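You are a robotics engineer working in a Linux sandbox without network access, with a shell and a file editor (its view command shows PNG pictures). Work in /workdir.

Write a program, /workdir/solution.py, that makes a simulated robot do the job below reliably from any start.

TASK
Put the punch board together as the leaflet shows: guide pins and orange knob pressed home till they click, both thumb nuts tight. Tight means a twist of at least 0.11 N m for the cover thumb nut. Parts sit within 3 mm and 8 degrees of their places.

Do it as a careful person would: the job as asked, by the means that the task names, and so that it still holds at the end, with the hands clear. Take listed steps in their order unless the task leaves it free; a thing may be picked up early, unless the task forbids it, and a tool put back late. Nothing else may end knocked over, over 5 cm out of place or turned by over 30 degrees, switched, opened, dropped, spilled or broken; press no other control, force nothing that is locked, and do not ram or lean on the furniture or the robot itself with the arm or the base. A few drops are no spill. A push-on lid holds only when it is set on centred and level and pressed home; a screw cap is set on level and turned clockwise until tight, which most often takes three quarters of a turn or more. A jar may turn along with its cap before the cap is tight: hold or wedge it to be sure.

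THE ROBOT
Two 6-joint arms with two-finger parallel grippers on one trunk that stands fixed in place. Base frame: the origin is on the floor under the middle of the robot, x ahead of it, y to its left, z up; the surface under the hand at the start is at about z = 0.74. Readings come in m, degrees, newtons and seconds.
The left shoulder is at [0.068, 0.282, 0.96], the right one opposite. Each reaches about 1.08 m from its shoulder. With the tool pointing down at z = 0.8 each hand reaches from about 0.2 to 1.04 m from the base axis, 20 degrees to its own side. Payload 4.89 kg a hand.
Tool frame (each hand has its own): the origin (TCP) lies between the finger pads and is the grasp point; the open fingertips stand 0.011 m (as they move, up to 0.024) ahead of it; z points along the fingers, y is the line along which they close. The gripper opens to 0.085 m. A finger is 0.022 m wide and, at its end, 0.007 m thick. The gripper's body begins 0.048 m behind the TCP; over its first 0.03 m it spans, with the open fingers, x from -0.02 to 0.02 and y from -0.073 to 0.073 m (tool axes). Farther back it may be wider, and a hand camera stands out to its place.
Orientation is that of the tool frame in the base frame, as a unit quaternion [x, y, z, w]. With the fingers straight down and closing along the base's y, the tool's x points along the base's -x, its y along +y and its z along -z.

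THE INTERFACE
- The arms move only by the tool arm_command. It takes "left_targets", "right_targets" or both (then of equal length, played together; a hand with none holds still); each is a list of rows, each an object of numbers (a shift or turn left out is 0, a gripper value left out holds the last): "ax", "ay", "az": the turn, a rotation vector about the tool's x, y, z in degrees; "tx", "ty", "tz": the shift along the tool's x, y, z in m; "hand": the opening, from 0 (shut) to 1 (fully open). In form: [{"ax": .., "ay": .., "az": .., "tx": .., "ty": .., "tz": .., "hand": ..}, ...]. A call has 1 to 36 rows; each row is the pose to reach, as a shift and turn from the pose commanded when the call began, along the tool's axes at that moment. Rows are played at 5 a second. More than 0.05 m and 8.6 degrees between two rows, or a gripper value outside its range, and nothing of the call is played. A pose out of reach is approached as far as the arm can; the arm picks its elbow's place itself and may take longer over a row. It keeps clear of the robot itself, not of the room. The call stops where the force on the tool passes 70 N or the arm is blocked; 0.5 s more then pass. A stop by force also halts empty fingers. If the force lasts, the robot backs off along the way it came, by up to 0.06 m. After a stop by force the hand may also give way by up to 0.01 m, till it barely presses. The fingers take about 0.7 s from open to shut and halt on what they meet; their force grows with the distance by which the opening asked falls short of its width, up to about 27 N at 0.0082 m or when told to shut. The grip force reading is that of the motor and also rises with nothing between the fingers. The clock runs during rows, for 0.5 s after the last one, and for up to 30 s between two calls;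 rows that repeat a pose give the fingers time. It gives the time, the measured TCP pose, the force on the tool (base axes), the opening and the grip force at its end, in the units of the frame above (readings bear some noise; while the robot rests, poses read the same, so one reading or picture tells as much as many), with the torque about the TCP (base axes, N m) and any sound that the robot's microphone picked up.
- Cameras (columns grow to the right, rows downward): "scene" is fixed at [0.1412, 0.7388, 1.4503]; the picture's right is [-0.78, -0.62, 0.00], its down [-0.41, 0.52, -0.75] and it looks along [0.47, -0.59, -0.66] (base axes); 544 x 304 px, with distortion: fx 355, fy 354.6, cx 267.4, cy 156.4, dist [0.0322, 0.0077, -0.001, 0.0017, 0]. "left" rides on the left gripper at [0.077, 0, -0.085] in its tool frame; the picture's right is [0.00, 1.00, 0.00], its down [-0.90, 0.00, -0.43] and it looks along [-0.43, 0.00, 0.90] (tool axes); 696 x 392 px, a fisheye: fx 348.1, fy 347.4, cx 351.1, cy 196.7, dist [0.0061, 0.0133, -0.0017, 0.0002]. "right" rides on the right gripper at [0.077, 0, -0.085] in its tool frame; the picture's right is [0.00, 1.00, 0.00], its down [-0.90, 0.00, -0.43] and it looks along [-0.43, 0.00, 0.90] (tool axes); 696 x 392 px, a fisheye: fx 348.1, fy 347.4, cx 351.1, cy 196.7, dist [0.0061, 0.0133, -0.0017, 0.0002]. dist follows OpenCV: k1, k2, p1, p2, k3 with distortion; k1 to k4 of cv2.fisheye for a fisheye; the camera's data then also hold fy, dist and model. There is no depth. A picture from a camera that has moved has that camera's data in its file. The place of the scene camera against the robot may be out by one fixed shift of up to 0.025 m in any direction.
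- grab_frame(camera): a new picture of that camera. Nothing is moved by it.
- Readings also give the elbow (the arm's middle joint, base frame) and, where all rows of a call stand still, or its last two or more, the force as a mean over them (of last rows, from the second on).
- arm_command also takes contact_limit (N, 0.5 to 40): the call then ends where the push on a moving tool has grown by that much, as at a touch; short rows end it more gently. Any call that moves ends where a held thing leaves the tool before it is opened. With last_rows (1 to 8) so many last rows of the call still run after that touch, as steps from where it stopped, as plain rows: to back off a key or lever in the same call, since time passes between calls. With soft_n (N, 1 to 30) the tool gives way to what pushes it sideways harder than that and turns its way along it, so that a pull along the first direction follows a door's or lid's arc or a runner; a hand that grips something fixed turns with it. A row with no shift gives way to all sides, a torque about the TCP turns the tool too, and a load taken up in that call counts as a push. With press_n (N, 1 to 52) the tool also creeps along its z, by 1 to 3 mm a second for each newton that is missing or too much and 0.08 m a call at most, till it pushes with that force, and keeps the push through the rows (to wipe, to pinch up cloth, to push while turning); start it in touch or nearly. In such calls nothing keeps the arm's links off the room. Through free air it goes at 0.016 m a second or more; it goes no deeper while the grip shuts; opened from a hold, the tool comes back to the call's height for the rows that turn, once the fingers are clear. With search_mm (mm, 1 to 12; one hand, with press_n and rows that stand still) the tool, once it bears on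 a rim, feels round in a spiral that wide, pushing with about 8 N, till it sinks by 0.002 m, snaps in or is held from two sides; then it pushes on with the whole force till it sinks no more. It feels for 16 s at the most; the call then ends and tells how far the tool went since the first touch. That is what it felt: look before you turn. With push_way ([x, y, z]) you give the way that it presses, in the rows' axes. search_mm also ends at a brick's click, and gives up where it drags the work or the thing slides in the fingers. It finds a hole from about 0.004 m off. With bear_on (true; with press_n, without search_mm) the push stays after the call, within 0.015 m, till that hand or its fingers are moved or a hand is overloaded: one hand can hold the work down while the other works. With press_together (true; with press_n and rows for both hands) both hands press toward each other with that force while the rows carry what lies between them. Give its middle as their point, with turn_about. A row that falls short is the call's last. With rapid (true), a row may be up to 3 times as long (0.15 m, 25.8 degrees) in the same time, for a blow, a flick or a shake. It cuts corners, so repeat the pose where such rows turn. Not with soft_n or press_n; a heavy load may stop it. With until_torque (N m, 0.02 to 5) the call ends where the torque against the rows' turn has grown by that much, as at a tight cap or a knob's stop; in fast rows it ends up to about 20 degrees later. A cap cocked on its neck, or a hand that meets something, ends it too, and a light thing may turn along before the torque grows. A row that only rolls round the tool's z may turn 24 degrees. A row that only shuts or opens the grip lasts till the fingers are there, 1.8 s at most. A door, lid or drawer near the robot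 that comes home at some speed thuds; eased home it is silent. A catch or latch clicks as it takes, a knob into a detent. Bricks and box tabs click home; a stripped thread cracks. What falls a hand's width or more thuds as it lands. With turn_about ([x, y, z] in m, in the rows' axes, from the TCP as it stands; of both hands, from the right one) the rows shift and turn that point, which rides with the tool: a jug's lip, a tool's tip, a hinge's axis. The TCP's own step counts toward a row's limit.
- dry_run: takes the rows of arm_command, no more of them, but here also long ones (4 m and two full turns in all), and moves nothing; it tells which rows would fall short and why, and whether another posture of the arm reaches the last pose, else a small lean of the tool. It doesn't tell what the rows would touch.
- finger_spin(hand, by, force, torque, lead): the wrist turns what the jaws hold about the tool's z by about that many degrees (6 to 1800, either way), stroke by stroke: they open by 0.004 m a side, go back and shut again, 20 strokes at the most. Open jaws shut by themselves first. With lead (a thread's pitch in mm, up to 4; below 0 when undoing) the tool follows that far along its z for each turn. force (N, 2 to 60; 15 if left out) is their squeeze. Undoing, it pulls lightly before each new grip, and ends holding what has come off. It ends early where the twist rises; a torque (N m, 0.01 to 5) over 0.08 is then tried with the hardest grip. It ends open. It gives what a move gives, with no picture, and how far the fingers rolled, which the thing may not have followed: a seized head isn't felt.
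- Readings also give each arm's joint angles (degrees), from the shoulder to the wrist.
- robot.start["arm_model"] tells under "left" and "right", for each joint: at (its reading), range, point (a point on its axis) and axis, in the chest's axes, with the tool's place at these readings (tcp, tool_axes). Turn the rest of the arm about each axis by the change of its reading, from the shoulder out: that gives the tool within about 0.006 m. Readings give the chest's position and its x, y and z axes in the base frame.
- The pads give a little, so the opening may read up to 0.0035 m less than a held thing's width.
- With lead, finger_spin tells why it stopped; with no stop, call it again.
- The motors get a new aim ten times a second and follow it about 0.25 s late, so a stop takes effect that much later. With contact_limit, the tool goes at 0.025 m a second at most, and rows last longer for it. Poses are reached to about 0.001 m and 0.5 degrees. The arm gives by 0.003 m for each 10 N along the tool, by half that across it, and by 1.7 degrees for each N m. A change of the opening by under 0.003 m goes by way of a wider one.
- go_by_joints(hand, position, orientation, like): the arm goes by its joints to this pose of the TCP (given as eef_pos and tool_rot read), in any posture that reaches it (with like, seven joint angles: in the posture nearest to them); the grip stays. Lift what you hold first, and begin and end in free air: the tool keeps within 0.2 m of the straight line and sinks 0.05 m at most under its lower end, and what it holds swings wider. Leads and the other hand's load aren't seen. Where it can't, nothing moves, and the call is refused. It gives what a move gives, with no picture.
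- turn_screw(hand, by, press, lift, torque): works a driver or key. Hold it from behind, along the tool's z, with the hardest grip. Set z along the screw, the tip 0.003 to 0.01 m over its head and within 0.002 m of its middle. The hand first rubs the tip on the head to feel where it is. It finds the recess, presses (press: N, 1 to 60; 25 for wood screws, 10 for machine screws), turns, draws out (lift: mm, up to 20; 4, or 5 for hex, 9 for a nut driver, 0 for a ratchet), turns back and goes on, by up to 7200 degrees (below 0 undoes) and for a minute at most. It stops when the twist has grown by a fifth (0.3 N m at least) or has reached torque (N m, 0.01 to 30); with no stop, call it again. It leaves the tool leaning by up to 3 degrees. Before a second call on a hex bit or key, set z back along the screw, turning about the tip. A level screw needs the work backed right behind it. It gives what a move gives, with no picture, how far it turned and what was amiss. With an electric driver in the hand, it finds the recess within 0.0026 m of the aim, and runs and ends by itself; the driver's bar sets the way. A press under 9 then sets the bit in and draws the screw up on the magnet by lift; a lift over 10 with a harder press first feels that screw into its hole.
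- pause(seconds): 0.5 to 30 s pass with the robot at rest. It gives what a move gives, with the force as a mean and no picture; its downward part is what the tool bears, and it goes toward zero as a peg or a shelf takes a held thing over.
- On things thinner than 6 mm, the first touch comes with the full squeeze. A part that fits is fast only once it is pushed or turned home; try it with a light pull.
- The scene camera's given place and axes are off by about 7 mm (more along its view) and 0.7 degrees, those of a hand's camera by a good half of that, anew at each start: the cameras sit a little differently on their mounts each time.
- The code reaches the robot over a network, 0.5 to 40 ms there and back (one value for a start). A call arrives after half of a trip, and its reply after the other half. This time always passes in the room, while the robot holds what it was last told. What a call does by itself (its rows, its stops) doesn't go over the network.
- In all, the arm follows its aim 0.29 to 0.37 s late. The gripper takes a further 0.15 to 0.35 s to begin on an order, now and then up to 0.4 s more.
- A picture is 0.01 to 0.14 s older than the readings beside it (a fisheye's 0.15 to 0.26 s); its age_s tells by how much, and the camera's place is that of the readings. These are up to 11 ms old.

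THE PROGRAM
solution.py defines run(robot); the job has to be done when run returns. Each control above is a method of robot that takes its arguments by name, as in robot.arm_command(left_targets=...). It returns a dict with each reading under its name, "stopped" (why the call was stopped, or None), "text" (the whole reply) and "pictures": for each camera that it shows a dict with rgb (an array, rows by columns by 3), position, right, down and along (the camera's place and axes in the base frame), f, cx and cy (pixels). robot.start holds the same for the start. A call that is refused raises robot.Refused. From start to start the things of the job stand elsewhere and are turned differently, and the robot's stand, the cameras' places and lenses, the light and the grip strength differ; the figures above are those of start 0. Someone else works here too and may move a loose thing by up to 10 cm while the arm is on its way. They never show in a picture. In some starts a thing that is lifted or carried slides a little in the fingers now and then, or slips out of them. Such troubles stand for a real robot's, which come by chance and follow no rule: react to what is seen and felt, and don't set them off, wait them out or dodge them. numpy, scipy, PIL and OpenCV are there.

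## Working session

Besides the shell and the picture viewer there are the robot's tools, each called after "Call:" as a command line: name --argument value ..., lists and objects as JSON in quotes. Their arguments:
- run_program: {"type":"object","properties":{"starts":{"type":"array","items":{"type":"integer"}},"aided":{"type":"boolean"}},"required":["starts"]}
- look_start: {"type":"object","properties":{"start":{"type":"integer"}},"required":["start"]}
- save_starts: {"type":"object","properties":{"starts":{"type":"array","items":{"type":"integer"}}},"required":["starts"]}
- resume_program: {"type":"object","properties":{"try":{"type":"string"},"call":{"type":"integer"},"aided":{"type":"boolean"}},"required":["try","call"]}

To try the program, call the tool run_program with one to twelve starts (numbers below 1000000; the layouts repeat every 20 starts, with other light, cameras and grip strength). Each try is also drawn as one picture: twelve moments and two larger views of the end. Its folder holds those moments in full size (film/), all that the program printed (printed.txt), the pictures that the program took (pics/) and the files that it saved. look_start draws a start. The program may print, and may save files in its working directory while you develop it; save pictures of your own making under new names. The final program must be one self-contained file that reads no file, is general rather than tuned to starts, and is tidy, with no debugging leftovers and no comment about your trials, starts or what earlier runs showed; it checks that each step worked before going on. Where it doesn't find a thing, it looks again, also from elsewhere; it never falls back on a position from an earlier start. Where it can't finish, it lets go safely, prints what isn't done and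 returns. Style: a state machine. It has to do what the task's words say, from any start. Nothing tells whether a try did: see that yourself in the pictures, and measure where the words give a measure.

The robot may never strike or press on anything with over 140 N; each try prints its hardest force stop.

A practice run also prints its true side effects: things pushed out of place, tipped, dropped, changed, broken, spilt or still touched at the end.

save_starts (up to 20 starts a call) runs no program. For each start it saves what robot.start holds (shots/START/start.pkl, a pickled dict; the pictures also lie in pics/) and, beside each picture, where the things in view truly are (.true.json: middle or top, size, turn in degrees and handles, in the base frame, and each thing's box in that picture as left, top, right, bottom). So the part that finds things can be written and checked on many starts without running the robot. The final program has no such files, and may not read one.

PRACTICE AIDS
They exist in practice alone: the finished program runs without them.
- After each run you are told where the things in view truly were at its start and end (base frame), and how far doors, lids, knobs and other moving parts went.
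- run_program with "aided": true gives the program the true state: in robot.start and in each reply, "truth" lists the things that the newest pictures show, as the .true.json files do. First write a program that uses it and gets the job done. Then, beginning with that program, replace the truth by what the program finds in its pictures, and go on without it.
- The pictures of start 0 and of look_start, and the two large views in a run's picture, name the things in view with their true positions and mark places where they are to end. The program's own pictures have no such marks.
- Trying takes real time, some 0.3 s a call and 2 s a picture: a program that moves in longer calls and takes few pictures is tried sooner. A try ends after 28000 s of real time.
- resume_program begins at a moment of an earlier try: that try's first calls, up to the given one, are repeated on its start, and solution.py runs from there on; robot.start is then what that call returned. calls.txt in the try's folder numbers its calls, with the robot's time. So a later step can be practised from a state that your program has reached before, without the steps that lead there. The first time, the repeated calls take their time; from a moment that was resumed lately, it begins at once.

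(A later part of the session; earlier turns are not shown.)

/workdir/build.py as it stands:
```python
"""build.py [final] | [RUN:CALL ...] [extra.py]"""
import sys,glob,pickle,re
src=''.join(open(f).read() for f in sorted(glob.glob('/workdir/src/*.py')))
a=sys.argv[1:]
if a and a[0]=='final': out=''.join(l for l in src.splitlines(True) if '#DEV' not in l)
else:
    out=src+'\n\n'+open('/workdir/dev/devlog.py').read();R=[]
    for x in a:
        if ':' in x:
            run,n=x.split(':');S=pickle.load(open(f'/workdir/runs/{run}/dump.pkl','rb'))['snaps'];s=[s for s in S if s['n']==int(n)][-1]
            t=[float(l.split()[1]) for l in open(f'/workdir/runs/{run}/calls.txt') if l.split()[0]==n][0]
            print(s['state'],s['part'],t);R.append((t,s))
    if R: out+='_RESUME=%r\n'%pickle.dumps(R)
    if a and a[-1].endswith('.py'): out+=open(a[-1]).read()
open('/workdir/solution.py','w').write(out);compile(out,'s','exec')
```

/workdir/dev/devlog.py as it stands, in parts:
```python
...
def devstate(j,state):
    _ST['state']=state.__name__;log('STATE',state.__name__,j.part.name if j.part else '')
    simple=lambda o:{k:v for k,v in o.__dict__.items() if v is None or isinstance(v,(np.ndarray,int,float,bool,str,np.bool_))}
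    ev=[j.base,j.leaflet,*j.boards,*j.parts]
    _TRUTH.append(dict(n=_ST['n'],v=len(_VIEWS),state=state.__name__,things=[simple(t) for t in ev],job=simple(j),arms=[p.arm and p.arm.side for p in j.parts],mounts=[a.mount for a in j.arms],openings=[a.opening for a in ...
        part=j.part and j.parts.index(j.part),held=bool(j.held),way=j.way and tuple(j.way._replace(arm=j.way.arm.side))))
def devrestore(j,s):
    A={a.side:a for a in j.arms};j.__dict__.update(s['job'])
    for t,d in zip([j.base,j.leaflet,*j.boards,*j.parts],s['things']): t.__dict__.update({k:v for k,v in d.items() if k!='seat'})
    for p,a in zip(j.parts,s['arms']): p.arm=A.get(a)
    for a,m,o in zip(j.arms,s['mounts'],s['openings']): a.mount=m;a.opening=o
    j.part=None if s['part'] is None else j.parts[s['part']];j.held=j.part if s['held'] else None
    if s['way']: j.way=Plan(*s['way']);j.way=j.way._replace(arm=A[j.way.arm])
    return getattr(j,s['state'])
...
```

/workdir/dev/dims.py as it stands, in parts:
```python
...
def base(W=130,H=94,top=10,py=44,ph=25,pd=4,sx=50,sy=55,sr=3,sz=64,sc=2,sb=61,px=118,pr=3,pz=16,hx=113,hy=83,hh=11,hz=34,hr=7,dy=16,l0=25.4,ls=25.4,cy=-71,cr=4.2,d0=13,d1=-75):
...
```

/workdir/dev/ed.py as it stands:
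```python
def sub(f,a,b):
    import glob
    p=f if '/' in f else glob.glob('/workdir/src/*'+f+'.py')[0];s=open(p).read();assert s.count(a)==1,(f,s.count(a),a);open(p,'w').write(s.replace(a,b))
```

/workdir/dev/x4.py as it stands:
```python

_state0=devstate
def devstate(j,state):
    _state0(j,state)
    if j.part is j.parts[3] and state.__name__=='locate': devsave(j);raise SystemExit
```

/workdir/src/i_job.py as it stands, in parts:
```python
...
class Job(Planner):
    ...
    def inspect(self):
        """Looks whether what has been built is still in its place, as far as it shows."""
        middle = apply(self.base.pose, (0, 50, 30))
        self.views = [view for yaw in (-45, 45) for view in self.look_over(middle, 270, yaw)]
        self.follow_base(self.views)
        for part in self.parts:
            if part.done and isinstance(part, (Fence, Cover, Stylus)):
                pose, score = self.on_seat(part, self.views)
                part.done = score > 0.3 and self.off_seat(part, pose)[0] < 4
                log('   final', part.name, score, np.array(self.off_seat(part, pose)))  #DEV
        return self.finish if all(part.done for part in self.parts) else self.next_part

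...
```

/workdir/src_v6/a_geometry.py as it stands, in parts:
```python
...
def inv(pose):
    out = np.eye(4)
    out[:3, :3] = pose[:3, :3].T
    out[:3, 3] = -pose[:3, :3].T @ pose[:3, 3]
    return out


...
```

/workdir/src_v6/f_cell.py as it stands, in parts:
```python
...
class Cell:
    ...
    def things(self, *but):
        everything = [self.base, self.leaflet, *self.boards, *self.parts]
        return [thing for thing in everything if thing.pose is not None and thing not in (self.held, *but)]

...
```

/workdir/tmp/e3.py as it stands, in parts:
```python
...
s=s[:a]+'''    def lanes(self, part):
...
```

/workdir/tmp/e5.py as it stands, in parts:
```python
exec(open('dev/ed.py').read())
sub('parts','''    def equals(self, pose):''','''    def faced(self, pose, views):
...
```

```bash
cd /workdir; for d in $(ls -d runs/* | tail -2); do echo $d; grep -v -E "rec |route|flat|stand |aim lost| base \(" $d/log.txt | head -70 | cut -c1-170; done
```

```text
runs/024_start134
[129 t275 v0] STATE check left guide pin
[133 t281 v2]    seat left guide pin (-15.6 54.4 8.4 | 0.1 4.1 2.2) 0.47 [ 1.92 -1.57  4.5 ] False TRUE [664. -91. 774.] tilt 3 z [0.755, 0.793]
[133 t281 v2] STATE push left guide pin
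[136 t288 v2] touch [0.18 0.21 6.8 ] [671.9 -91.7 816.7]
[137 t291 v2]    pressed 16 [672.4 -92.8 816.1] [ 0.14 -0.1  14.48] False
[140 t296 v2]    pressed 24 [673.6 -92.7 815.8] [ 0.94 -0.55 20.59] False
[144 t304 v2]    pressed 32 [674.2 -93.8 815.3] [ 1.09 -1.06 26.31] False
[149 t312 v2]    pressed 40 [675.6 -94.  814.8] [ 2.24 -1.35 31.84] False
[155 t321 v2] STATE check left guide pin
[159 t328 v4]    seat left guide pin (-16.2 56.4 7.2 | 0.0 1.6 1.4) 0.41 [ 2.48 -2.75  1.94] True TRUE [664. -91. 774.] tilt 1 z [0.755, 0.793]
[159 t328 v4] STATE pick left guide pin
[159 t328 v4] plan False 9.33 right hold (23.6 -0.0 -3.2 | 180.0 45.0 0.0) pick (674.5 -120.1 788.6 | 104.9 -43.4 -177.9) put (664.0 109.0 772.6 | -30.0 45.0 -180.0) 20 0
[163 t344 v5] hover (667.0 -97.5 784.7 | 103.3 1.7 -178.9) 0.32 0.78
[164 t346 v5] down (-0.4 -0.9 0.1 | -0.1 -0.1 0.1) [-0.2  0.3  0.5]
[164 t346 v5] STATE grasp left guide pin
[165 t348 v5] gripped 5.10 [-0.56 -0.02  0.07]
[166 t350 v5] STATE lay_down left guide pin
[168 t358 v5] STATE recover left guide pin
[170 t361 v5] STATE search left guide pin
[183 t380 v11] found left guide pin (580.4 206.0 741.0 | -0.3 3.6 -2.4) 0.56
[183 t380 v11] STATE locate left guide pin
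[191 t398 v15] located (583.1 207.0 740.0 | 123.4 -0.0 0.0) [583.12 207.   758.75] True TRUE [675. 321. 765.] tilt 0 z [0.746, 0.784]
[191 t398 v15] STATE pick left guide pin
[191 t398 v15] plan True 0.49 right hold (0.0 -0.0 41.3 | -0.0 0.0 180.0) pick (583.1 207.0 781.3 | -120.8 -0.0 180.0) put (667.7 -95.8 791.3 | -159.2 -0.5 179.9) 20 0
[195 t411 v16] hover (582.9 207.2 740.0 | 123.4 0.3 -0.1) 0.31 0.32
[198 t417 v16] STATE locate left guide pin
[207 t436 v20] STATE search left guide pin
[219 t451 v26] found left guide pin None 0.48
[219 t451 v26] STATE survey left guide pin
[256 t504 v44] STATE survey left guide pin
[294 t559 v62] STATE survey left guide pin
[332 t612 v80] STATE survey left guide pin
[370 t668 v98] STATE survey left guide pin
[370 t668 v98] Traceback (most recent call last):
  File "solution.py", line 2052, in run
    state = job.enter(state)
  File "solution.py", line 1499, in enter
    raise Stuck(f"'{name}' didn't lead on")
<run_path>.Stuck: 'survey' didn't lead on

[370 t668 v98] STATE give_up left guide pin
[370 t668 v98] STATE finish left guide pin
[372 t676 v98] real 661.91 cpu 36.61
runs/025_start134
[107 t222 v0] STATE carry left guide pin
[110 t230 v1] slide False [ 0.01  0.   -1.  ] [-0. -0. -0.] 0.00 w 0.00 expect [677.14 -73.1  779.39] TRUE [707. -24. 753.] tilt 90 z [0.749, 0.757]
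[114 t236 v3] STATE carry left guide pin
[117 t244 v4] slide False [-0.   -0.08  1.  ] [ 0. -0. -0.] 0.13 w 84.70 expect [ 666.8  -102.39  808.29] TRUE [707. -24. 753.] tilt 90 z [0.749, 0.757]
[117 t244 v4] STATE insert left guide pin
[120 t251 v4] home -2.42 [-0.77  0.35] [0.1 0.9 0. ]
[120 t251 v4] STATE snap left guide pin
[121 t254 v4]    pressed 12 [ 667.3 -101.6  760.5] [-1.77  1.43  6.35] False
[123 t257 v4] snap -28.52 [-0.77  0.65] [0.11 0.08 0.23] False
[124 t260 v4]    pressed 15 [ 667.5 -101.6  760.4] [-2.28  1.93 14.19] False
[127 t264 v4] snap -27.92 [-1.77  0.95] [ 0.26 -0.05 -0.09] False
[128 t264 v5] slide False [-0.   0.1  0.5] [0. 0. 0.] 0.31 w 84.70 expect [ 665.97 -101.24  740.79] TRUE [707. -24. 753.] tilt 90 z [0.749, 0.757]
[128 t264 v5] STATE release left guide pin
[131 t268 v5] STATE check left guide pin
[135 t274 v7]    seat left guide pin (-12.8 55.0 7.7 | 0.0 2.9 0.1) 0.39 [ 1.44 -2.28  3.01] False TRUE [707. -24. 753.] tilt 90 z [0.749, 0.757]
[139 t281 v9]    seat left guide pin (-12.5 55.1 8.5 | 0.0 -2.1 -0.1) 0.32 [ 0.27 -1.48  2.11] False TRUE [707. -24. 753.] tilt 90 z [0.749, 0.757]
[139 t281 v9] STATE search left guide pin
[152 t301 v15] found left guide pin (872.4 70.4 738.8 | -86.4 34.4 90.2) 0.64
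[152 t301 v15] STATE locate left guide pin
[157 t316 v17] STATE search left guide pin
[169 t330 v23] found left guide pin (721.8 -37.9 752.3 | -126.7 11.4 91.7) 0.56
[169 t330 v23] STATE locate left guide pin
[178 t353 v27] STATE search left guide pin
[190 t369 v33] found left guide pin (722.5 -35.1 754.1 | -127.2 8.2 90.1) 0.68
[190 t369 v33] STATE locate left guide pin
[198 t389 v37] STATE survey left guide pin
[236 t442 v55] STATE take_stock left guide pin
[236 t442 v55] board with the pins (757.9 192.4 740.0 | -86.7 -0.0 -0.0) 0.79 (745.3 -385.0 740.0 | 90.1 -0.0 0.0) 0.56 (744.7 -76.9 740.0 | 99.6 -0.0 0.0) 0.36
[236 t442 v55] board with the stylus (757.9 192.3 740.0 | -86.6 0.0 -0.0) 0.51 (745.2 -385.0 740.0 | -89.9 0.0 -0.0) 0.70 (744.8 -77.0 740.0 | -80.5 0.0 -0.0) 0.30
[236 t442 v55] found head cover (765.8 -418.5 745.7 | -176.6 0.3 -0.1) 0.73
[236 t442 v55] found inch fence (781.8 127.2 746.3 | -90.2 -0.0 -1.9) 0.81
[236 t442 v55] found centimetre fence (933.4 325.5 740.2 | 91.8 -0.0 -0.7) 0.94
[236 t442 v55] found notch punch (888.9 -46.9 731.2 | 34.0 0.7 -35.8) 0.81
[236 t442 v55] found orange knob (648.6 -582.8 738.8 | 7.7 -0.3 -1.3) 0.81
[236 t442 v55] found right guide pin (692.5 -12.1 754.6 | 53.0 -11.7 89.5) 0.68
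[236 t442 v55] found left thumb nut (776.1 -247.3 740.8 | -6.4 -0.9 -7.0) 0.71
[236 t442 v55] found right thumb nut (628.4 -315.0 745.5 | 20.6 -0.7 -0.9) 0.70
[236 t442 v55] found left spring (574.2 183.7 740.2 | 0.8 -0.7 3.0) 0.70
[236 t442 v55] found right spring (583.9 266.3 739.4 | -0.2 1.1 -1.2) 0.69
[236 t442 v55] STATE locate left guide pin
[241 t483 v57] located (683.0 283.2 746.0 | -86.7 0.0 0.1) [682.94 283.17 764.8 ] True TRUE [683. 283. 765.] tilt 0 z [0.746, 0.784]
[241 t483 v57] STATE pick left guide pin
[241 t483 v57] plan True 0.54 left hold (0.0 -0.0 41.3 | -0.0 0.0 180.0) pick (682.9 283.2 787.3 | -175.2 0.1 180.0) put (667.6 -102.0 791.3 | 121.1 -0.3 -179.6) 20 0
[244 t489 v58] hover (683.4 283.2 746.1 | -86.7 -0.1 -0.0) 0.66 0.44
[245 t492 v58] down (0.8 -0.6 -0.3 | 0.2 0.0 -0.2) [0.5 0.3 0.3]
[245 t492 v58] STATE grasp left guide pin
[246 t493 v58] gripped 6.00 [-0.07  0.    0.04]
[247 t495 v58] STATE carry left guide pin
[250 t504 v59] slide False [ 0.   0.1 -0.5] [ 0.  0. -0.] 0.58 w 6.00 expect [ 669.13 -100.75  799.  ] TRUE [ 669. -100.  799.] tilt 0 z [0.78, 0.818]
[250 t504 v59] STATE insert left guide pin
[253 t510 v59] home 4.16 [-0.5  0.3] [ 0.4 -0.7  0.6]
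[253 t510 v59] STATE snap left guide pin
[254 t513 v59]    pressed 12 [ 667.5 -101.5  791.2] [-1.3   1.16  9.62] True
[256 t516 v59] snap 0.16 [0.8 0.8] [-0.53 -1.21 -0.78] True
[256 t516 v59] STATE release left guide pin
[259 t520 v59] STATE check left guide pin
[263 t526 v61]    seat left guide pin (-12.1 54.8 10.1 | -0.0 -0.8 1.3) 0.66 [1.34 0.13 1.11] False TRUE [ 668. -101.  769.] tilt 1 z [0.75, 0.788]
[263 t526 v61] STATE next_part left guide pin
[263 t526 v61]    host die block (0.4 43.6 4.5 | 0.0 -0.2 -0.8) True 0.84 TRUE [677. -87. 752.] tilt 0 z [0.745, 0.76]
[263 t526 v61] STATE locate right guide pin
[272 t546 v65] located (692.0 -12.0 752.1 | 53.4 -11.6 85.9) [706.89 -23.36 753.36] False TRUE [707. -24. 753.] tilt 90 z [0.749, 0.757]
[272 t546 v65] STATE pick right guide pin
[272 t546 v65] plan True 6.48 right hold (22.4 -0.0 40.1 | -0.0 45.0 180.0) pick (722.5 -35.3 777.2 | 142.6 -41.0 180.0) put (640.5 -75.9 789.4 | 178.5 45.7 179.5) 20 0
[275 t557 v66] hover (691.6 -12.0 752.0 | 53.5 -11.6 85.9) 0.57 0.44
[277 t561 v66] down (-2.1 -0.7 0.6 | -0.2 0.2 0.1) [ 0.   0.2 -0.1]
[277 t561 v66] STATE grasp right guide pin
[278 t563 v66] gripped 5.90 [ 0.05 -0.09  0.46]
[279 t565 v66] STATE carry right guide pin
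[282 t570 v67] slide False [0.36 0.03 0.35] [-0.  0.  0.] 0.39 w 5.90 expect [664.11 -76.37 799.4 ] TRUE [664. -76. 800.] tilt 2 z [0.781, 0.819]
[282 t570 v67] STATE insert right guide pin
```

```bash
cd /workdir; python3 - <<'E'
exec(open('dev/ed.py').read())
sub('dev/devlog.py',"held=bool(j.held),","held=bool(j.held),clicked=[a.clicked for a in j.arms],")
sub('dev/devlog.py',"    if s['way']: j.way","""    for a,c in zip(j.arms,s.get('clicked',[s['n']==129]*2)): a.clicked=c;a.holding=bool(j.held and j.held.arm is a)
    if s['way']: j.way""")
E
python3 build.py 023_start134:129 023_start134:110 023_start132:389 023_start132:449 dev/x4.py
```

```text
check 1 275.3
insert 1 230.6
check 10 1146.7
check 11 1284.2
```

Call:
resume_program --try "023_start134" --call 129 --aided true

```text
start 134: the program ran to its end; ended at 350 s after 34 calls; force stops 0; side effects: none; picture: runs/026_start134/film.png
truly, at the start (base frame, m): punch board base middle [0.718, -0.07, 0.772], turned 103.0 degrees; die block middle [0.855, 0.154, 0.753], turned -101.0 degrees; coil spring middle [0.584, 0.267, 0.747], turned 152.0 degrees; inch fence middle [0.765, 0.159, 0.751], turned 86.0 degrees; coil spring middle [0.574, 0.183, 0.747], turned 136.0 degrees; centimetre fence middle [0.933, 0.325, 0.745], turned 92.0 degrees; notch punch middle [0.887, -0.044, 0.751], turned 34.0 degrees; head cover middle [0.765, -0.419, 0.763], turned -177.0 degrees; brown scoring stylus middle [0.83, -0.48, 0.8], turned -90.0 degrees; guide pin middle [0.675, 0.32, 0.765], turned -90.0 degrees; guide pin middle [0.675, 0.27, 0.765], turned -90.0 degrees; cover thumb nut middle [0.628, -0.315, 0.753], turned -17.0 degrees; cover thumb nut middle [0.776, -0.247,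 0.748], turned 24.0 degrees; orange push knob middle [0.648, -0.582, 0.753], turned 94.0 degrees; first punch parts board middle [0.745, 0.225, 0.749], turned -90.0 degrees; second punch parts board middle [0.745, -0.385, 0.754], turned -90.0 degrees
truly, at the end (base frame, m): punch board base middle [0.718, -0.07, 0.772], turned 103.0 degrees; die block middle [0.664, 0.139, 0.753], turned 180.0 degrees; coil spring middle [0.584, 0.267, 0.747], turned 152.0 degrees; inch fence middle [0.765, 0.159, 0.751], turned 86.0 degrees; coil spring middle [0.574, 0.183, 0.747], turned 136.0 degrees; centimetre fence middle [0.933, 0.325, 0.745], turned 92.0 degrees; notch punch middle [0.887, -0.044, 0.751], turned 34.0 degrees; head cover middle [0.765, -0.419, 0.763], turned -177.0 degrees; brown scoring stylus middle [0.83, -0.48, 0.8], turned -90.0 degrees; guide pin middle [0.675, 0.32, 0.765], turned -90.0 degrees; guide pin middle [0.678, 0.128, 0.77], turned -80.0 degrees; cover thumb nut middle [0.628, -0.315, 0.753], turned -17.0 degrees; cover thumb nut middle [0.776, -0.247, 0.748], turned 24.0 degrees; orange push knob middle [0.648, -0.582, 0.753], turned 94.0 degrees; second punch parts board middle [0.745, -0.385, 0.754], turned -90.0 degrees
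Not done: die block, right guide pin, left spring, right spring, notch punch, inch fence, centimetre fence, head cover, left thumb nut, right thumb nut, orange knob, stylus (die block: matmul: Input operand 1 does not have enough dimensions (has 0, gufunc core with signature (n?,k),(k,m?)->(n?,m?) requires 1)).
```

Call:
resume_program --try "023_start134" --call 110 --aided true

```text
start 134: the program ran to its end; ended at 307 s after 40 calls; force stops 0; side effects: none; picture: runs/027_start134/film.png
truly, at the start (base frame, m): punch board base middle [0.718, -0.07, 0.772], turned 103.0 degrees; die block middle [0.855, 0.154, 0.753], turned -101.0 degrees; coil spring middle [0.584, 0.267, 0.747], turned 152.0 degrees; inch fence middle [0.765, 0.159, 0.751], turned 86.0 degrees; coil spring middle [0.574, 0.183, 0.747], turned 136.0 degrees; centimetre fence middle [0.933, 0.325, 0.745], turned 92.0 degrees; notch punch middle [0.887, -0.044, 0.751], turned 34.0 degrees; head cover middle [0.765, -0.419, 0.763], turned -177.0 degrees; brown scoring stylus middle [0.83, -0.48, 0.8], turned -90.0 degrees; guide pin middle [0.675, 0.32, 0.765], turned -90.0 degrees; guide pin middle [0.675, 0.27, 0.765], turned -90.0 degrees; cover thumb nut middle [0.628, -0.315, 0.753], turned -17.0 degrees; cover thumb nut middle [0.776, -0.247, 0.748], turned 24.0 degrees; orange push knob middle [0.648, -0.582, 0.753], turned 94.0 degrees; first punch parts board middle [0.745, 0.225, 0.749], turned -90.0 degrees; second punch parts board middle [0.745, -0.385, 0.754], turned -90.0 degrees
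truly, at the end (base frame, m): punch board base middle [0.718, -0.07, 0.772], turned 103.0 degrees; die block middle [0.676, -0.079, 0.752], turned 103.0 degrees; coil spring middle [0.584, 0.267, 0.747], turned 152.0 degrees; inch fence middle [0.765, 0.159, 0.751], turned 86.0 degrees; coil spring middle [0.574, 0.183, 0.747], turned 136.0 degrees; centimetre fence middle [0.933, 0.325, 0.745], turned 92.0 degrees; notch punch middle [0.887, -0.044, 0.751], turned 34.0 degrees; head cover middle [0.765, -0.419, 0.763], turned -177.0 degrees; brown scoring stylus middle [0.83, -0.48, 0.8], turned -90.0 degrees; guide pin middle [0.662, -0.069, 0.769], turned 175.0 degrees; guide pin middle [0.668, -0.094, 0.769], turned -154.0 degrees; cover thumb nut middle [0.628, -0.315, 0.753], turned -17.0 degrees; cover thumb nut middle [0.776, -0.247, 0.748], turned 24.0 degrees; orange push knob middle [0.648, -0.582, 0.753], turned 94.0 degrees; first punch parts board middle [0.745, 0.225, 0.749], turned -90.0 degrees; second punch parts board middle [0.745, -0.385, 0.754], turned -90.0 degrees
```

```bash
cd /workdir; for d in $(ls -d runs/* | tail -2); do echo $d; grep -v -E "rec |route|flat|stand |aim lost| base \(|hover|down " $d/log.txt | head -50 | cut -c1-150; done
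```

```text
runs/026_start134
[129 t275 v0] STATE check left guide pin
[133 t280 v2]    seat left guide pin (-15.5 53.9 8.7 | 0.0 3.9 1.2) 0.48 [ 2.07 -1.34  4.07] False TRUE [664. -91. 774.] tilt 3 z [0.755, 0.793]
[133 t280 v2] STATE next_part left guide pin
[133 t280 v2]    host die block (1.0 47.0 8.3 | 0.4 1.3 0.3) False 0.47 TRUE [671. -75. 757.] tilt 0 z [0.75, 0.765]
[133 t280 v2] STATE locate die block
[142 t305 v6] located (671.2 -75.1 749.9 | 103.6 0.5 0.1) [671.21 -74.99 757.27] False TRUE [671. -75. 757.] tilt 0 z [0.75, 0.765]
[142 t305 v6] STATE pick die block
[142 t305 v6] plan True 1.14 left hold (0.0 11.0 30.7 | -0.0 0.0 180.0) pick (660.5 -77.4 780.6 | 103.6 0.5 -179.9) put (664.9 -82.9 775.3 | 103.2 0.0
[147 t320 v7] STATE grasp die block
[148 t321 v7] gripped 26.00 [-0.42  0.04  0.01]
[150 t323 v8] STATE carry die block
[153 t326 v9] slide False [-0.14  0.08  0.13] [-0.18 -0.32 -0.14] 0.80 w 26.00 expect [675.98 -80.2  786.74] TRUE [676. -81. 787.] tilt 1 z [0.779, 0.
[153 t326 v9] Traceback (most recent call last):
  File "solution.py", line 2052, in run
    state = job.enter(state)
  File "solution.py", line 1501, in enter
    return state()
  File "solution.py", line 1789, in carry
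    if not self.follow_base([view]) and not self.follow_base(self.look_over(self.base.middle, 320, 0, arm)):
           ~~~~~~~~~~~~~~~~^^^^^^^^
  File "solution.py", line 1130, in follow_base
    self.move_base(pose)
    ~~~~~~~~~~~~~~^^^^^^
  File "solution.py", line 1136, in move_base
    part.pose = pose @ inv(self.base.pose) @ part.pose
                ~~~~~~~~~~~~~~~~~~~~~~~~~~~^~~~~~~~~~~
ValueError: matmul: Input operand 1 does not have enough dimensions (has 0, gufunc core with signature (n?,k),(k,m?)->(n?,m?) requires 1)

[153 t326 v9] STATE give_up die block
[153 t326 v9] STATE put_aside die block
[156 t336 v10] slide False [-0.3  0.1  0.3] [-0.06 -0.69  0.02] 0.80 w 26.00 expect [664.24 140.65 769.92] TRUE [664. 141. 770.] tilt 1 z [0.762, 0.77
[158 t340 v10] laid [-1.08 -0.38  0.33] [-0.8 -1.1 -2.4]
[161 t345 v10] STATE finish die block
[163 t350 v10] real 68.19 cpu 7.20
runs/027_start134
[110 t231 v0] STATE insert left guide pin
[112 t234 v0] home 9.67 [-0.1  1.4] [-0.6  0.4  0.4]
[113 t234 v1] slide False [ 0.   0.2 -0.5] [0. 0. 0.] 0.49 w 6.30 expect [667.95 -94.28 778.39] TRUE [667. -94. 779.] tilt 0 z [0.76, 0.798]
[114 t238 v1] again 3.67 [-0.4  0.7] [ 1.  -1.  -0.4]
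[114 t238 v1] STATE snap left guide pin
[115 t240 v1]    pressed 12 [668.2 -94.7 789.4] [-0.73 -2.29  9.58] True
[117 t243 v1] snap -0.53 [-0.1  1.5] [ 1.31 -2.99  0.39] True
[117 t243 v1] STATE release left guide pin
[120 t248 v1] STATE check left guide pin
[124 t253 v3]    seat left guide pin (-12.7 55.2 9.4 | 0.0 1.1 0.7) 0.76 [ 0.96 -0.51  1.14] False TRUE [667. -94. 769.] tilt 1 z [0.75, 0.788]
[124 t253 v3] STATE next_part left guide pin
[124 t253 v3]    host die block (0.3 43.9 4.4 | 0.1 0.3 0.6) True 0.85 TRUE [675. -79. 752.] tilt 0 z [0.745, 0.76]
[124 t253 v3] STATE locate right guide pin
[128 t261 v5] located (675.2 320.2 745.9 | -90.0 -0.3 0.0) [675.2  320.25 764.65] True TRUE [675. 320. 765.] tilt 0 z [0.746, 0.784]
[128 t261 v5] STATE pick right guide pin
[128 t261 v5] plan True 0.57 left hold (0.0 -0.0 41.3 | -0.0 0.0 180.0) pick (675.2 320.4 787.2 | -172.4 0.0 -179.7) put (662.2 -68.6 790.9 | 117.2 0.
[132 t269 v6] STATE grasp right guide pin
[133 t271 v6] gripped 6.40 [-0.21  0.03  0.01]
[134 t273 v6] STATE carry right guide pin
[138 t286 v7] slide False [-0.    0.08 -1.  ] [0. 0. 0.] 0.54 w 6.40 expect [662.55 -67.8  799.26] TRUE [663. -67. 799.] tilt 1 z [0.78, 0.819]
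[138 t286 v7] STATE insert right guide pin
[140 t291 v7] home 6.57 [0.27 0.09] [ 0.2 -0.3  0.7]
[140 t291 v7] STATE snap right guide pin
[141 t294 v7]    pressed 12 [662.6 -69.6 791.2] [-2.3   1.01  8.94] True
[143 t297 v7] snap -0.03 [ 0.27 -0.31] [ 0.05 -0.09  0.95] True
[143 t297 v7] STATE release right guide pin
[146 t302 v7] STATE check right guide pin
[150 t307 v9]    seat right guide pin (12.8 54.8 9.1 | 0.1 0.1 1.2) 0.84 [ 0.63 -0.55  0.66] False TRUE [662. -69. 769.] tilt 1 z [0.75, 0.788]
[150 t307 v9] STATE next_part right guide pin
[150 t307 v9]    host die block (-0.0 43.6 4.4 | -0.2 0.1 0.6) True 0.89 TRUE [676. -79. 752.] tilt 0 z [0.745, 0.76]
[150 t307 v9] STATE locate left spring
[150 t307 v9] real 79.20 cpu 5.72
```

```bash
cd /workdir; python3 - <<'E'
exec(open('dev/ed.py').read())
sub('find','''        for part in self.parts:
            if part.done:
                part.pose = pose @ inv(self.base.pose) @ part.pose
''','''        for thing in self.things():
            if thing.done:
                thing.pose = pose @ inv(self.base.pose) @ thing.pose
''')
E
python3 build.py 023_start134:129 023_start132:389 023_start132:449 dev/x4.py
```

```text
check 1 275.3
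check 10 1146.7
check 11 1284.2
```

Call:
resume_program --try "023_start134" --call 129 --aided true

```text
start 134: the program ran to its end; ended at 625 s after 158 calls; force stops 0; side effects: none; picture: runs/028_start134/film.png
truly, at the start (base frame, m): punch board base middle [0.718, -0.07, 0.772], turned 103.0 degrees; die block middle [0.855, 0.154, 0.753], turned -101.0 degrees; coil spring middle [0.584, 0.267, 0.747], turned 152.0 degrees; inch fence middle [0.765, 0.159, 0.751], turned 86.0 degrees; coil spring middle [0.574, 0.183, 0.747], turned 136.0 degrees; centimetre fence middle [0.933, 0.325, 0.745], turned 92.0 degrees; notch punch middle [0.887, -0.044, 0.751], turned 34.0 degrees; head cover middle [0.765, -0.419, 0.763], turned -177.0 degrees; brown scoring stylus middle [0.83, -0.48, 0.8], turned -90.0 degrees; guide pin middle [0.675, 0.32, 0.765], turned -90.0 degrees; guide pin middle [0.675, 0.27, 0.765], turned -90.0 degrees; cover thumb nut middle [0.628, -0.315, 0.753], turned -17.0 degrees; cover thumb nut middle [0.776, -0.247, 0.748], turned 24.0 degrees; orange push knob middle [0.648, -0.582, 0.753], turned 94.0 degrees; first punch parts board middle [0.745, 0.225, 0.749], turned -90.0 degrees; second punch parts board middle [0.745, -0.385, 0.754], turned -90.0 degrees
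truly, at the end (base frame, m): punch board base middle [0.718, -0.07, 0.772], turned 103.0 degrees; die block middle [0.676, -0.08, 0.752], turned 103.0 degrees; coil spring middle [0.584, 0.267, 0.747], turned 152.0 degrees; inch fence middle [0.765, 0.159, 0.751], turned 86.0 degrees; coil spring middle [0.574, 0.183, 0.747], turned 136.0 degrees; centimetre fence middle [0.933, 0.325, 0.745], turned 92.0 degrees; notch punch middle [0.887, -0.044, 0.751], turned 34.0 degrees; head cover middle [0.765, -0.419, 0.763], turned -177.0 degrees; brown scoring stylus middle [0.83, -0.48, 0.8], turned -90.0 degrees; guide pin middle [0.663, -0.07, 0.769], turned -151.0 degrees; guide pin middle [0.668, -0.096, 0.769], turned -157.0 degrees; cover thumb nut middle [0.628, -0.315, 0.753], turned -17.0 degrees; cover thumb nut middle [0.776, -0.247, 0.748], turned 24.0 degrees; orange push knob middle [0.648, -0.582, 0.753], turned 94.0 degrees; first punch parts board middle [0.745, 0.225, 0.749], turned -90.0 degrees; second punch parts board middle [0.745, -0.385, 0.754], turned -90.0 degrees
```

Call:
resume_program --try "023_start132" --call 389 --aided true

```text
start 132: the program ran to its end; ended at 2903 s after 968 calls; force stops 0; side effects: none; picture: runs/029_start132/film.png
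truly, at the start (base frame, m): punch board base middle [0.667, -0.071, 0.772], turned -86.0 degrees; die block middle [0.735, 0.139, 0.753], turned -15.0 degrees; coil spring middle [0.666, 0.231, 0.753], turned -103.0 degrees; inch fence middle [0.678, 0.399, 0.749], turned 69.0 degrees; coil spring middle [0.58, 0.135, 0.753], turned 23.0 degrees; centimetre fence middle [0.589, 0.398, 0.749], turned -91.0 degrees; notch punch middle [0.534, -0.185, 0.751], turned -118.0 degrees; head cover middle [0.84, -0.177, 0.757], turned 86.0 degrees; brown scoring stylus middle [0.763, -0.493, 0.8], turned -93.0 degrees; guide pin middle [0.621, 0.333, 0.765], turned -88.0 degrees; guide pin middle [0.622, 0.283, 0.765], turned -88.0 degrees; cover thumb nut middle [0.692, -0.513, 0.753], turned -55.0 degrees; cover thumb nut middle [0.86, -0.297, 0.747], turned 54.0 degrees; orange push knob middle [0.544, -0.495, 0.756], turned -67.0 degrees; first punch parts board middle [0.693, 0.24, 0.749], turned -88.0 degrees; second punch parts board middle [0.683, -0.394, 0.754], turned -93.0 degrees
truly, at the end (base frame, m): punch board base middle [0.668, -0.07, 0.772], turned -86.0 degrees; die block middle [0.712, -0.067, 0.752], turned -86.0 degrees; inch fence middle [0.717, 0.013, 0.755], turned -86.0 degrees; centimetre fence middle [0.728, -0.144, 0.755], turned -86.0 degrees; notch punch middle [0.713, -0.066, 0.772], turned -86.0 degrees; head cover middle [0.714, -0.066, 0.777], turned -86.0 degrees; brown scoring stylus middle [0.763, -0.493, 0.8], turned -93.0 degrees; cover thumb nut middle [0.726, -0.116, 0.801], turned -73.0 degrees; cover thumb nut middle [0.719, -0.016, 0.801], turned 21.0 degrees; orange push knob middle [0.638, 0.132, 0.759], turned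 162.0 degrees; second punch parts board middle [0.683, -0.394, 0.754], turned -93.0 degrees; first punch parts board middle [0.693, 0.239, 0.749], turned -88.0 degrees
Not done: orange knob, stylus (orange knob: 'inspect' didn't lead on).
```

Call:
resume_program --try "023_start132" --call 449 --aided true

```text
start 132: the program ran to its end; ended at 1390 s after 52 calls; force stops 0; side effects: none; picture: runs/030_start132/film.png
truly, at the start (base frame, m): punch board base middle [0.667, -0.071, 0.772], turned -86.0 degrees; die block middle [0.735, 0.139, 0.753], turned -15.0 degrees; coil spring middle [0.666, 0.231, 0.753], turned -103.0 degrees; inch fence middle [0.678, 0.399, 0.749], turned 69.0 degrees; coil spring middle [0.58, 0.135, 0.753], turned 23.0 degrees; centimetre fence middle [0.589, 0.398, 0.749], turned -91.0 degrees; notch punch middle [0.534, -0.185, 0.751], turned -118.0 degrees; head cover middle [0.84, -0.177, 0.757], turned 86.0 degrees; brown scoring stylus middle [0.763, -0.493, 0.8], turned -93.0 degrees; guide pin middle [0.621, 0.333, 0.765], turned -88.0 degrees; guide pin middle [0.622, 0.283, 0.765], turned -88.0 degrees; cover thumb nut middle [0.692, -0.513, 0.753], turned -55.0 degrees; cover thumb nut middle [0.86, -0.297, 0.747], turned 54.0 degrees; orange push knob middle [0.544, -0.495, 0.756], turned -67.0 degrees; first punch parts board middle [0.693, 0.24, 0.749], turned -88.0 degrees; second punch parts board middle [0.683, -0.394, 0.754], turned -93.0 degrees
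truly, at the end (base frame, m): punch board base middle [0.666, -0.072, 0.772], turned -86.0 degrees; die block middle [0.71, -0.069, 0.752], turned -86.0 degrees; inch fence middle [0.715, 0.01, 0.755], turned -86.0 degrees; centimetre fence middle [0.725, -0.146, 0.755], turned -86.0 degrees; notch punch middle [0.71, -0.069, 0.772], turned -86.0 degrees; head cover middle [0.712, -0.068, 0.777], turned -86.0 degrees; brown scoring stylus middle [0.763, -0.493, 0.8], turned -93.0 degrees; guide pin middle [0.72, -0.081, 0.769], turned -151.0 degrees; cover thumb nut middle [0.724, -0.118, 0.801], turned -74.0 degrees; cover thumb nut middle [0.717, -0.018, 0.801], turned 20.0 degrees; orange push knob middle [0.638, 0.133, 0.759], turned -58.0 degrees; second punch parts board middle [0.683, -0.394, 0.754], turned -93.0 degrees; first punch parts board middle [0.693, 0.239, 0.749], turned -88.0 degrees
Not done: orange knob, stylus (orange knob: unsupported operand type(s) for -: 'NoneType' and 'NoneType').
```

```bash
cd /workdir; for d in $(ls -d runs/* | tail -3); do echo $d; grep -v -E "rec |route|flat|stand |aim lost| base \(|hover|down |plan |gripped|STATE (pick|grasp|release|carry)" $d/log.txt | head -34 | cut -c1-150; done
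```

```text
runs/028_start134
[129 t275 v0] STATE check left guide pin
[133 t280 v2]    seat left guide pin (-15.9 54.7 9.3 | 0.2 5.0 3.2) 0.46 [ 1.96 -0.76  5.78] False TRUE [664. -91. 774.] tilt 3 z [0.755, 0.793]
[133 t280 v2] STATE next_part left guide pin
[133 t280 v2]    host die block (0.1 45.1 5.4 | -0.6 1.9 -0.7) False 0.44 TRUE [671. -75. 757.] tilt 0 z [0.75, 0.765]
[133 t280 v2] STATE locate die block
[142 t305 v6] STATE search die block
[154 t321 v12] found die block (549.9 -136.8 768.6 | 89.9 1.5 -123.9) 0.88
[154 t321 v12] STATE locate die block
[158 t347 v14] STATE search die block
[170 t361 v20] found die block (671.5 -74.7 764.5 | -76.5 -0.0 179.9) 0.71
[170 t361 v20] STATE locate die block
[174 t373 v22] located (671.5 -75.2 759.5 | -76.6 -0.0 180.0) [671.46 -75.18 752.06] True TRUE [671. -75. 757.] tilt 0 z [0.75, 0.765]
[184 t400 v25] slide True [0.55 0.04 2.76] [ 0.14 11.53 -0.2 ] 0.86 w 47.90 expect [665.34 139.47 786.2 ] TRUE [660. 139. 786.] tilt 90 z [0.761, 0.81
[186 t404 v25] laid [-0.16  0.25  0.7 ] [ 0.5 -0.3  1.1]
[189 t409 v25] STATE locate die block
[198 t429 v29] located (657.3 140.4 771.4 | -90.6 -0.7 -108.3) [664.29 140.33 769.11] False TRUE [662. 140. 770.] tilt 90 z [0.746, 0.794]
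[208 t451 v32] slide True [ 0.61 -0.07 -1.59] [-0.23 -3.29  0.21] 0.84 w 48.20 expect [763.15 289.01 785.77] TRUE [761. 289. 786.] tilt 108 z [0.76, 0
[210 t455 v32] laid [-0.16 -0.14  2.78] [-0.5  1.2 -2. ]
[213 t460 v32] STATE locate die block
[221 t474 v36] STATE search die block
[233 t488 v42] found die block (777.9 290.0 769.2 | 90.4 0.1 -89.3) 0.65
[233 t488 v42] STATE locate die block
[237 t515 v44] located (777.6 289.5 769.9 | 90.5 -0.0 -90.0) [770.25 289.48 769.92] True TRUE [770. 290. 770.] tilt 90 z [0.746, 0.794]
[249 t548 v47] slide True [-1.28  0.04  1.14] [-0.02 -1.5   0.01] 0.81 w 47.90 expect [675.68 -80.94 807.25] TRUE [676. -81. 807.] tilt 0 z [0.799, 0.
[249 t548 v47] STATE insert die block
[252 t556 v47] home -0.52 [0.44 0.19] [-1.6  0.1  0. ]
[255 t561 v47] STATE check die block
[259 t567 v49]    seat die block (-0.4 44.0 5.6 | 0.3 0.6 0.8) 0.80 [0.3  1.02 1.07] False TRUE [676. -80. 752.] tilt 0 z [0.745, 0.76]
[259 t567 v49] STATE next_part die block
[259 t567 v49] STATE locate right guide pin
[264 t578 v51] located (675.1 320.3 746.1 | -90.0 -0.2 -0.2) [675.19 320.34 764.84] True TRUE [675. 320. 765.] tilt 0 z [0.746, 0.784]
[274 t603 v53] slide False [-0.    0.08 -1.  ] [0. 0. 0.] 0.46 w 5.90 expect [660.86 -70.69 801.33] TRUE [661. -71. 802.] tilt 1 z [0.783, 0.821]
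[274 t603 v53] STATE insert right guide pin
[277 t610 v53] home 3.24 [0.39 0.29] [ 0.  -0.1  0.2]
runs/029_start132
[389 t1147 v0] STATE check right thumb nut
[393 t1152 v2]    seat right thumb nut (49.6 55.1 54.2 | 0.0 1.8 0.4) 0.65 [0.21 0.47 1.85] True TRUE [ 726. -116.  801.] tilt 0 z [0.794, 0.808]
[393 t1152 v2] STATE next_part right thumb nut
[393 t1152 v2]    stem, hole [ 0.95 -1.18  5.94] [-0.41  1.44  9.98]
[393 t1152 v2] STATE locate orange knob
[401 t1169 v6] located (547.0 -494.4 743.8 | -2.6 -13.2 0.6) [ 544.1  -494.41  755.94] False TRUE [ 544. -495.  756.] tilt 13 z [0.739, 0.773]
[411 t1196 v8] slide False [-0.    0.18 -0.  ] [ 0. -0.  0.] 0.42 w 30.10 expect [705.57 -67.05 819.11] TRUE [706. -67. 819.] tilt 1 z [0.806, 0.833]
[411 t1196 v8] STATE insert orange knob
[414 t1203 v8] home 6.26 [-0.47  0.17] [-0.8  0.   1. ]
[415 t1203 v9] slide False [0.   0.27 0.  ] [0. 0. 0.] 0.52 w 30.10 expect [707.31 -66.91 802.32] TRUE [707. -67. 803.] tilt 1 z [0.789, 0.816]
[416 t1206 v9] again 6.26 [-0.17 -0.13] [-0.8  0.3  1.7]
[416 t1206 v9] STATE dab orange knob
[419 t1209 v9] dab 6.66 0 [ 0.39 -0.51] [-0.5 -0.7  1.4]
[422 t1214 v9] dab 6.26 45 [0.22 0.55] [0.2 0.8 0.8]
[425 t1219 v9] dab 6.66 -45 [-0.38 -0.35] [0.2 0.1 0.8]
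[428 t1224 v9] dab 6.56 100 [-0.48  0.03] [-1.4  1.   0.5]
[431 t1230 v9] dab 6.66 -100 [ 0.96 -0.17] [-0.5  0.1  1.1]
[434 t1234 v9] dab 6.56 180 [-0.85  0.02] [ 0.1 -0.8  0.3]
[434 t1234 v9] STATE withdraw orange knob
[438 t1238 v10] slide False [ 0.03  0.16 -0.5 ] [ 0. -0.  0.] 0.43 w 30.10 expect [707.91 -67.11 818.02] TRUE [708. -67. 818.] tilt 1 z [0.805, 0.831]
[438 t1238 v10] STATE insert orange knob
[441 t1244 v10] home 5.86 [-0.11 -0.87] [-0.2 -0.4  1.4]
[442 t1244 v11] slide False [ 0.03 -0.01 -0.5 ] [ 0. -0.  0.] 0.45 w 30.10 expect [707.61 -68.26 801.92] TRUE [708. -68. 802.] tilt 1 z [0.789, 0.816]
[443 t1246 v11] again 5.96 [-0.01  0.43] [ 0.5 -0.2  0.8]
[443 t1246 v11] STATE dab orange knob
[446 t1250 v11] dab 6.16 0 [ 0.45 -0.45] [0.3 0.7 1.2]
[449 t1254 v11] dab 6.16 45 [-0.42  0.6 ] [-0.6  0.6  1.7]
[452 t1259 v11] dab 5.96 -45 [-0.53  0.01] [-0.2 -0.1  0.6]
[455 t1265 v11] dab 6.16 100 [0.27 0.29] [-0.5  1.6  0.3]
[458 t1271 v11] dab 6.36 -100 [ 0.42 -0.21] [1.1 0.2 0.5]
[461 t1275 v11] dab 6.46 180 [-1.1   0.67] [-0.8  0.1  0.3]
[461 t1275 v11] STATE withdraw orange knob
[465 t1278 v12] slide False [-0.    0.27 -0.  ] [ 0. -0.  0.] 0.43 w 30.10 expect [707.96 -67.56 817.12] TRUE [708. -68. 817.] tilt 0 z [0.804, 0.83]
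[465 t1278 v12] STATE insert orange knob
runs/030_start132
[449 t1284 v0] STATE check orange knob
[453 t1290 v2]    seat orange knob (-0.4 41.9 47.7 | -0.0 -2.0 3.0) 0.37 [1.43 4.05 3.6 ] False TRUE [706. -69. 802.] tilt 21 z [0.782, 0.821]
[457 t1298 v4]    seat orange knob (-0.2 41.2 47.6 | -0.0 -2.5 0.1) 0.38 [1.34 3.96 2.47] False TRUE [706. -69. 802.] tilt 21 z [0.782, 0.821]
[457 t1298 v4] STATE search orange knob
[469 t1314 v10] found orange knob (701.3 -69.2 789.7 | -61.3 9.3 -19.0) 0.52
[469 t1314 v10] STATE locate orange knob
[477 t1333 v14] located (701.7 -68.7 789.5 | -69.7 7.0 -19.3) [706.09 -68.66 801.17] False TRUE [706. -69. 802.] tilt 21 z [0.782, 0.821]
[487 t1361 v16] slide True [-0.32 -0.28 -1.98] [ 0. -0. -0.] 0.41 w 30.00 expect [705.46 -70.46 817.77] TRUE [705. -71. 818.] tilt 1 z [0.805, 0.832]
[487 t1361 v16] STATE insert orange knob
[489 t1366 v16] home 7.50 [ 0.32 -0.7 ] [-0.2 -0.5  1.3]
[490 t1366 v17] slide True [ 0.39 -0.25  2.47] [ 0. -0. -0.] 0.39 w 30.00 expect [706.45 -70.24 803.57] TRUE [707. -70. 802.] tilt 1 z [0.789, 0.816]
[491 t1369 v17] again 4.90 [ 0.33 -0.56] [-0.2  0.   1.7]
[491 t1369 v17] STATE dab orange knob
[491 t1369 v17] Traceback (most recent call last):
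  File "solution.py", line 2052, in run
    state = job.enter(state)
  File "solution.py", line 1501, in enter
    return state()
  File "solution.py", line 1841, in dab
    part.aside = part.hole + 1.9 * turn(z=heading(part.stem - part.hole) + way)[:2, 0]
                                                  ~~~~~~~~~~^~~~~~~~~~~
TypeError: unsupported operand type(s) for -: 'NoneType' and 'NoneType'

[491 t1369 v17] STATE give_up orange knob
[491 t1369 v17] STATE put_aside orange knob
[494 t1376 v18] slide False [-0.08  0.06 -0.49] [-0.  0.  0.] 0.39 w 30.00 expect [639.15 133.08 773.98] TRUE [639. 133. 775.] tilt 1 z [0.762, 0.788]
[496 t1380 v18] laid [-0.44 -0.44 -0.24] [-1.  -1.1 -0.4]
[499 t1385 v18] STATE finish orange knob
[501 t1390 v18] real 327.85 cpu 21.72
```

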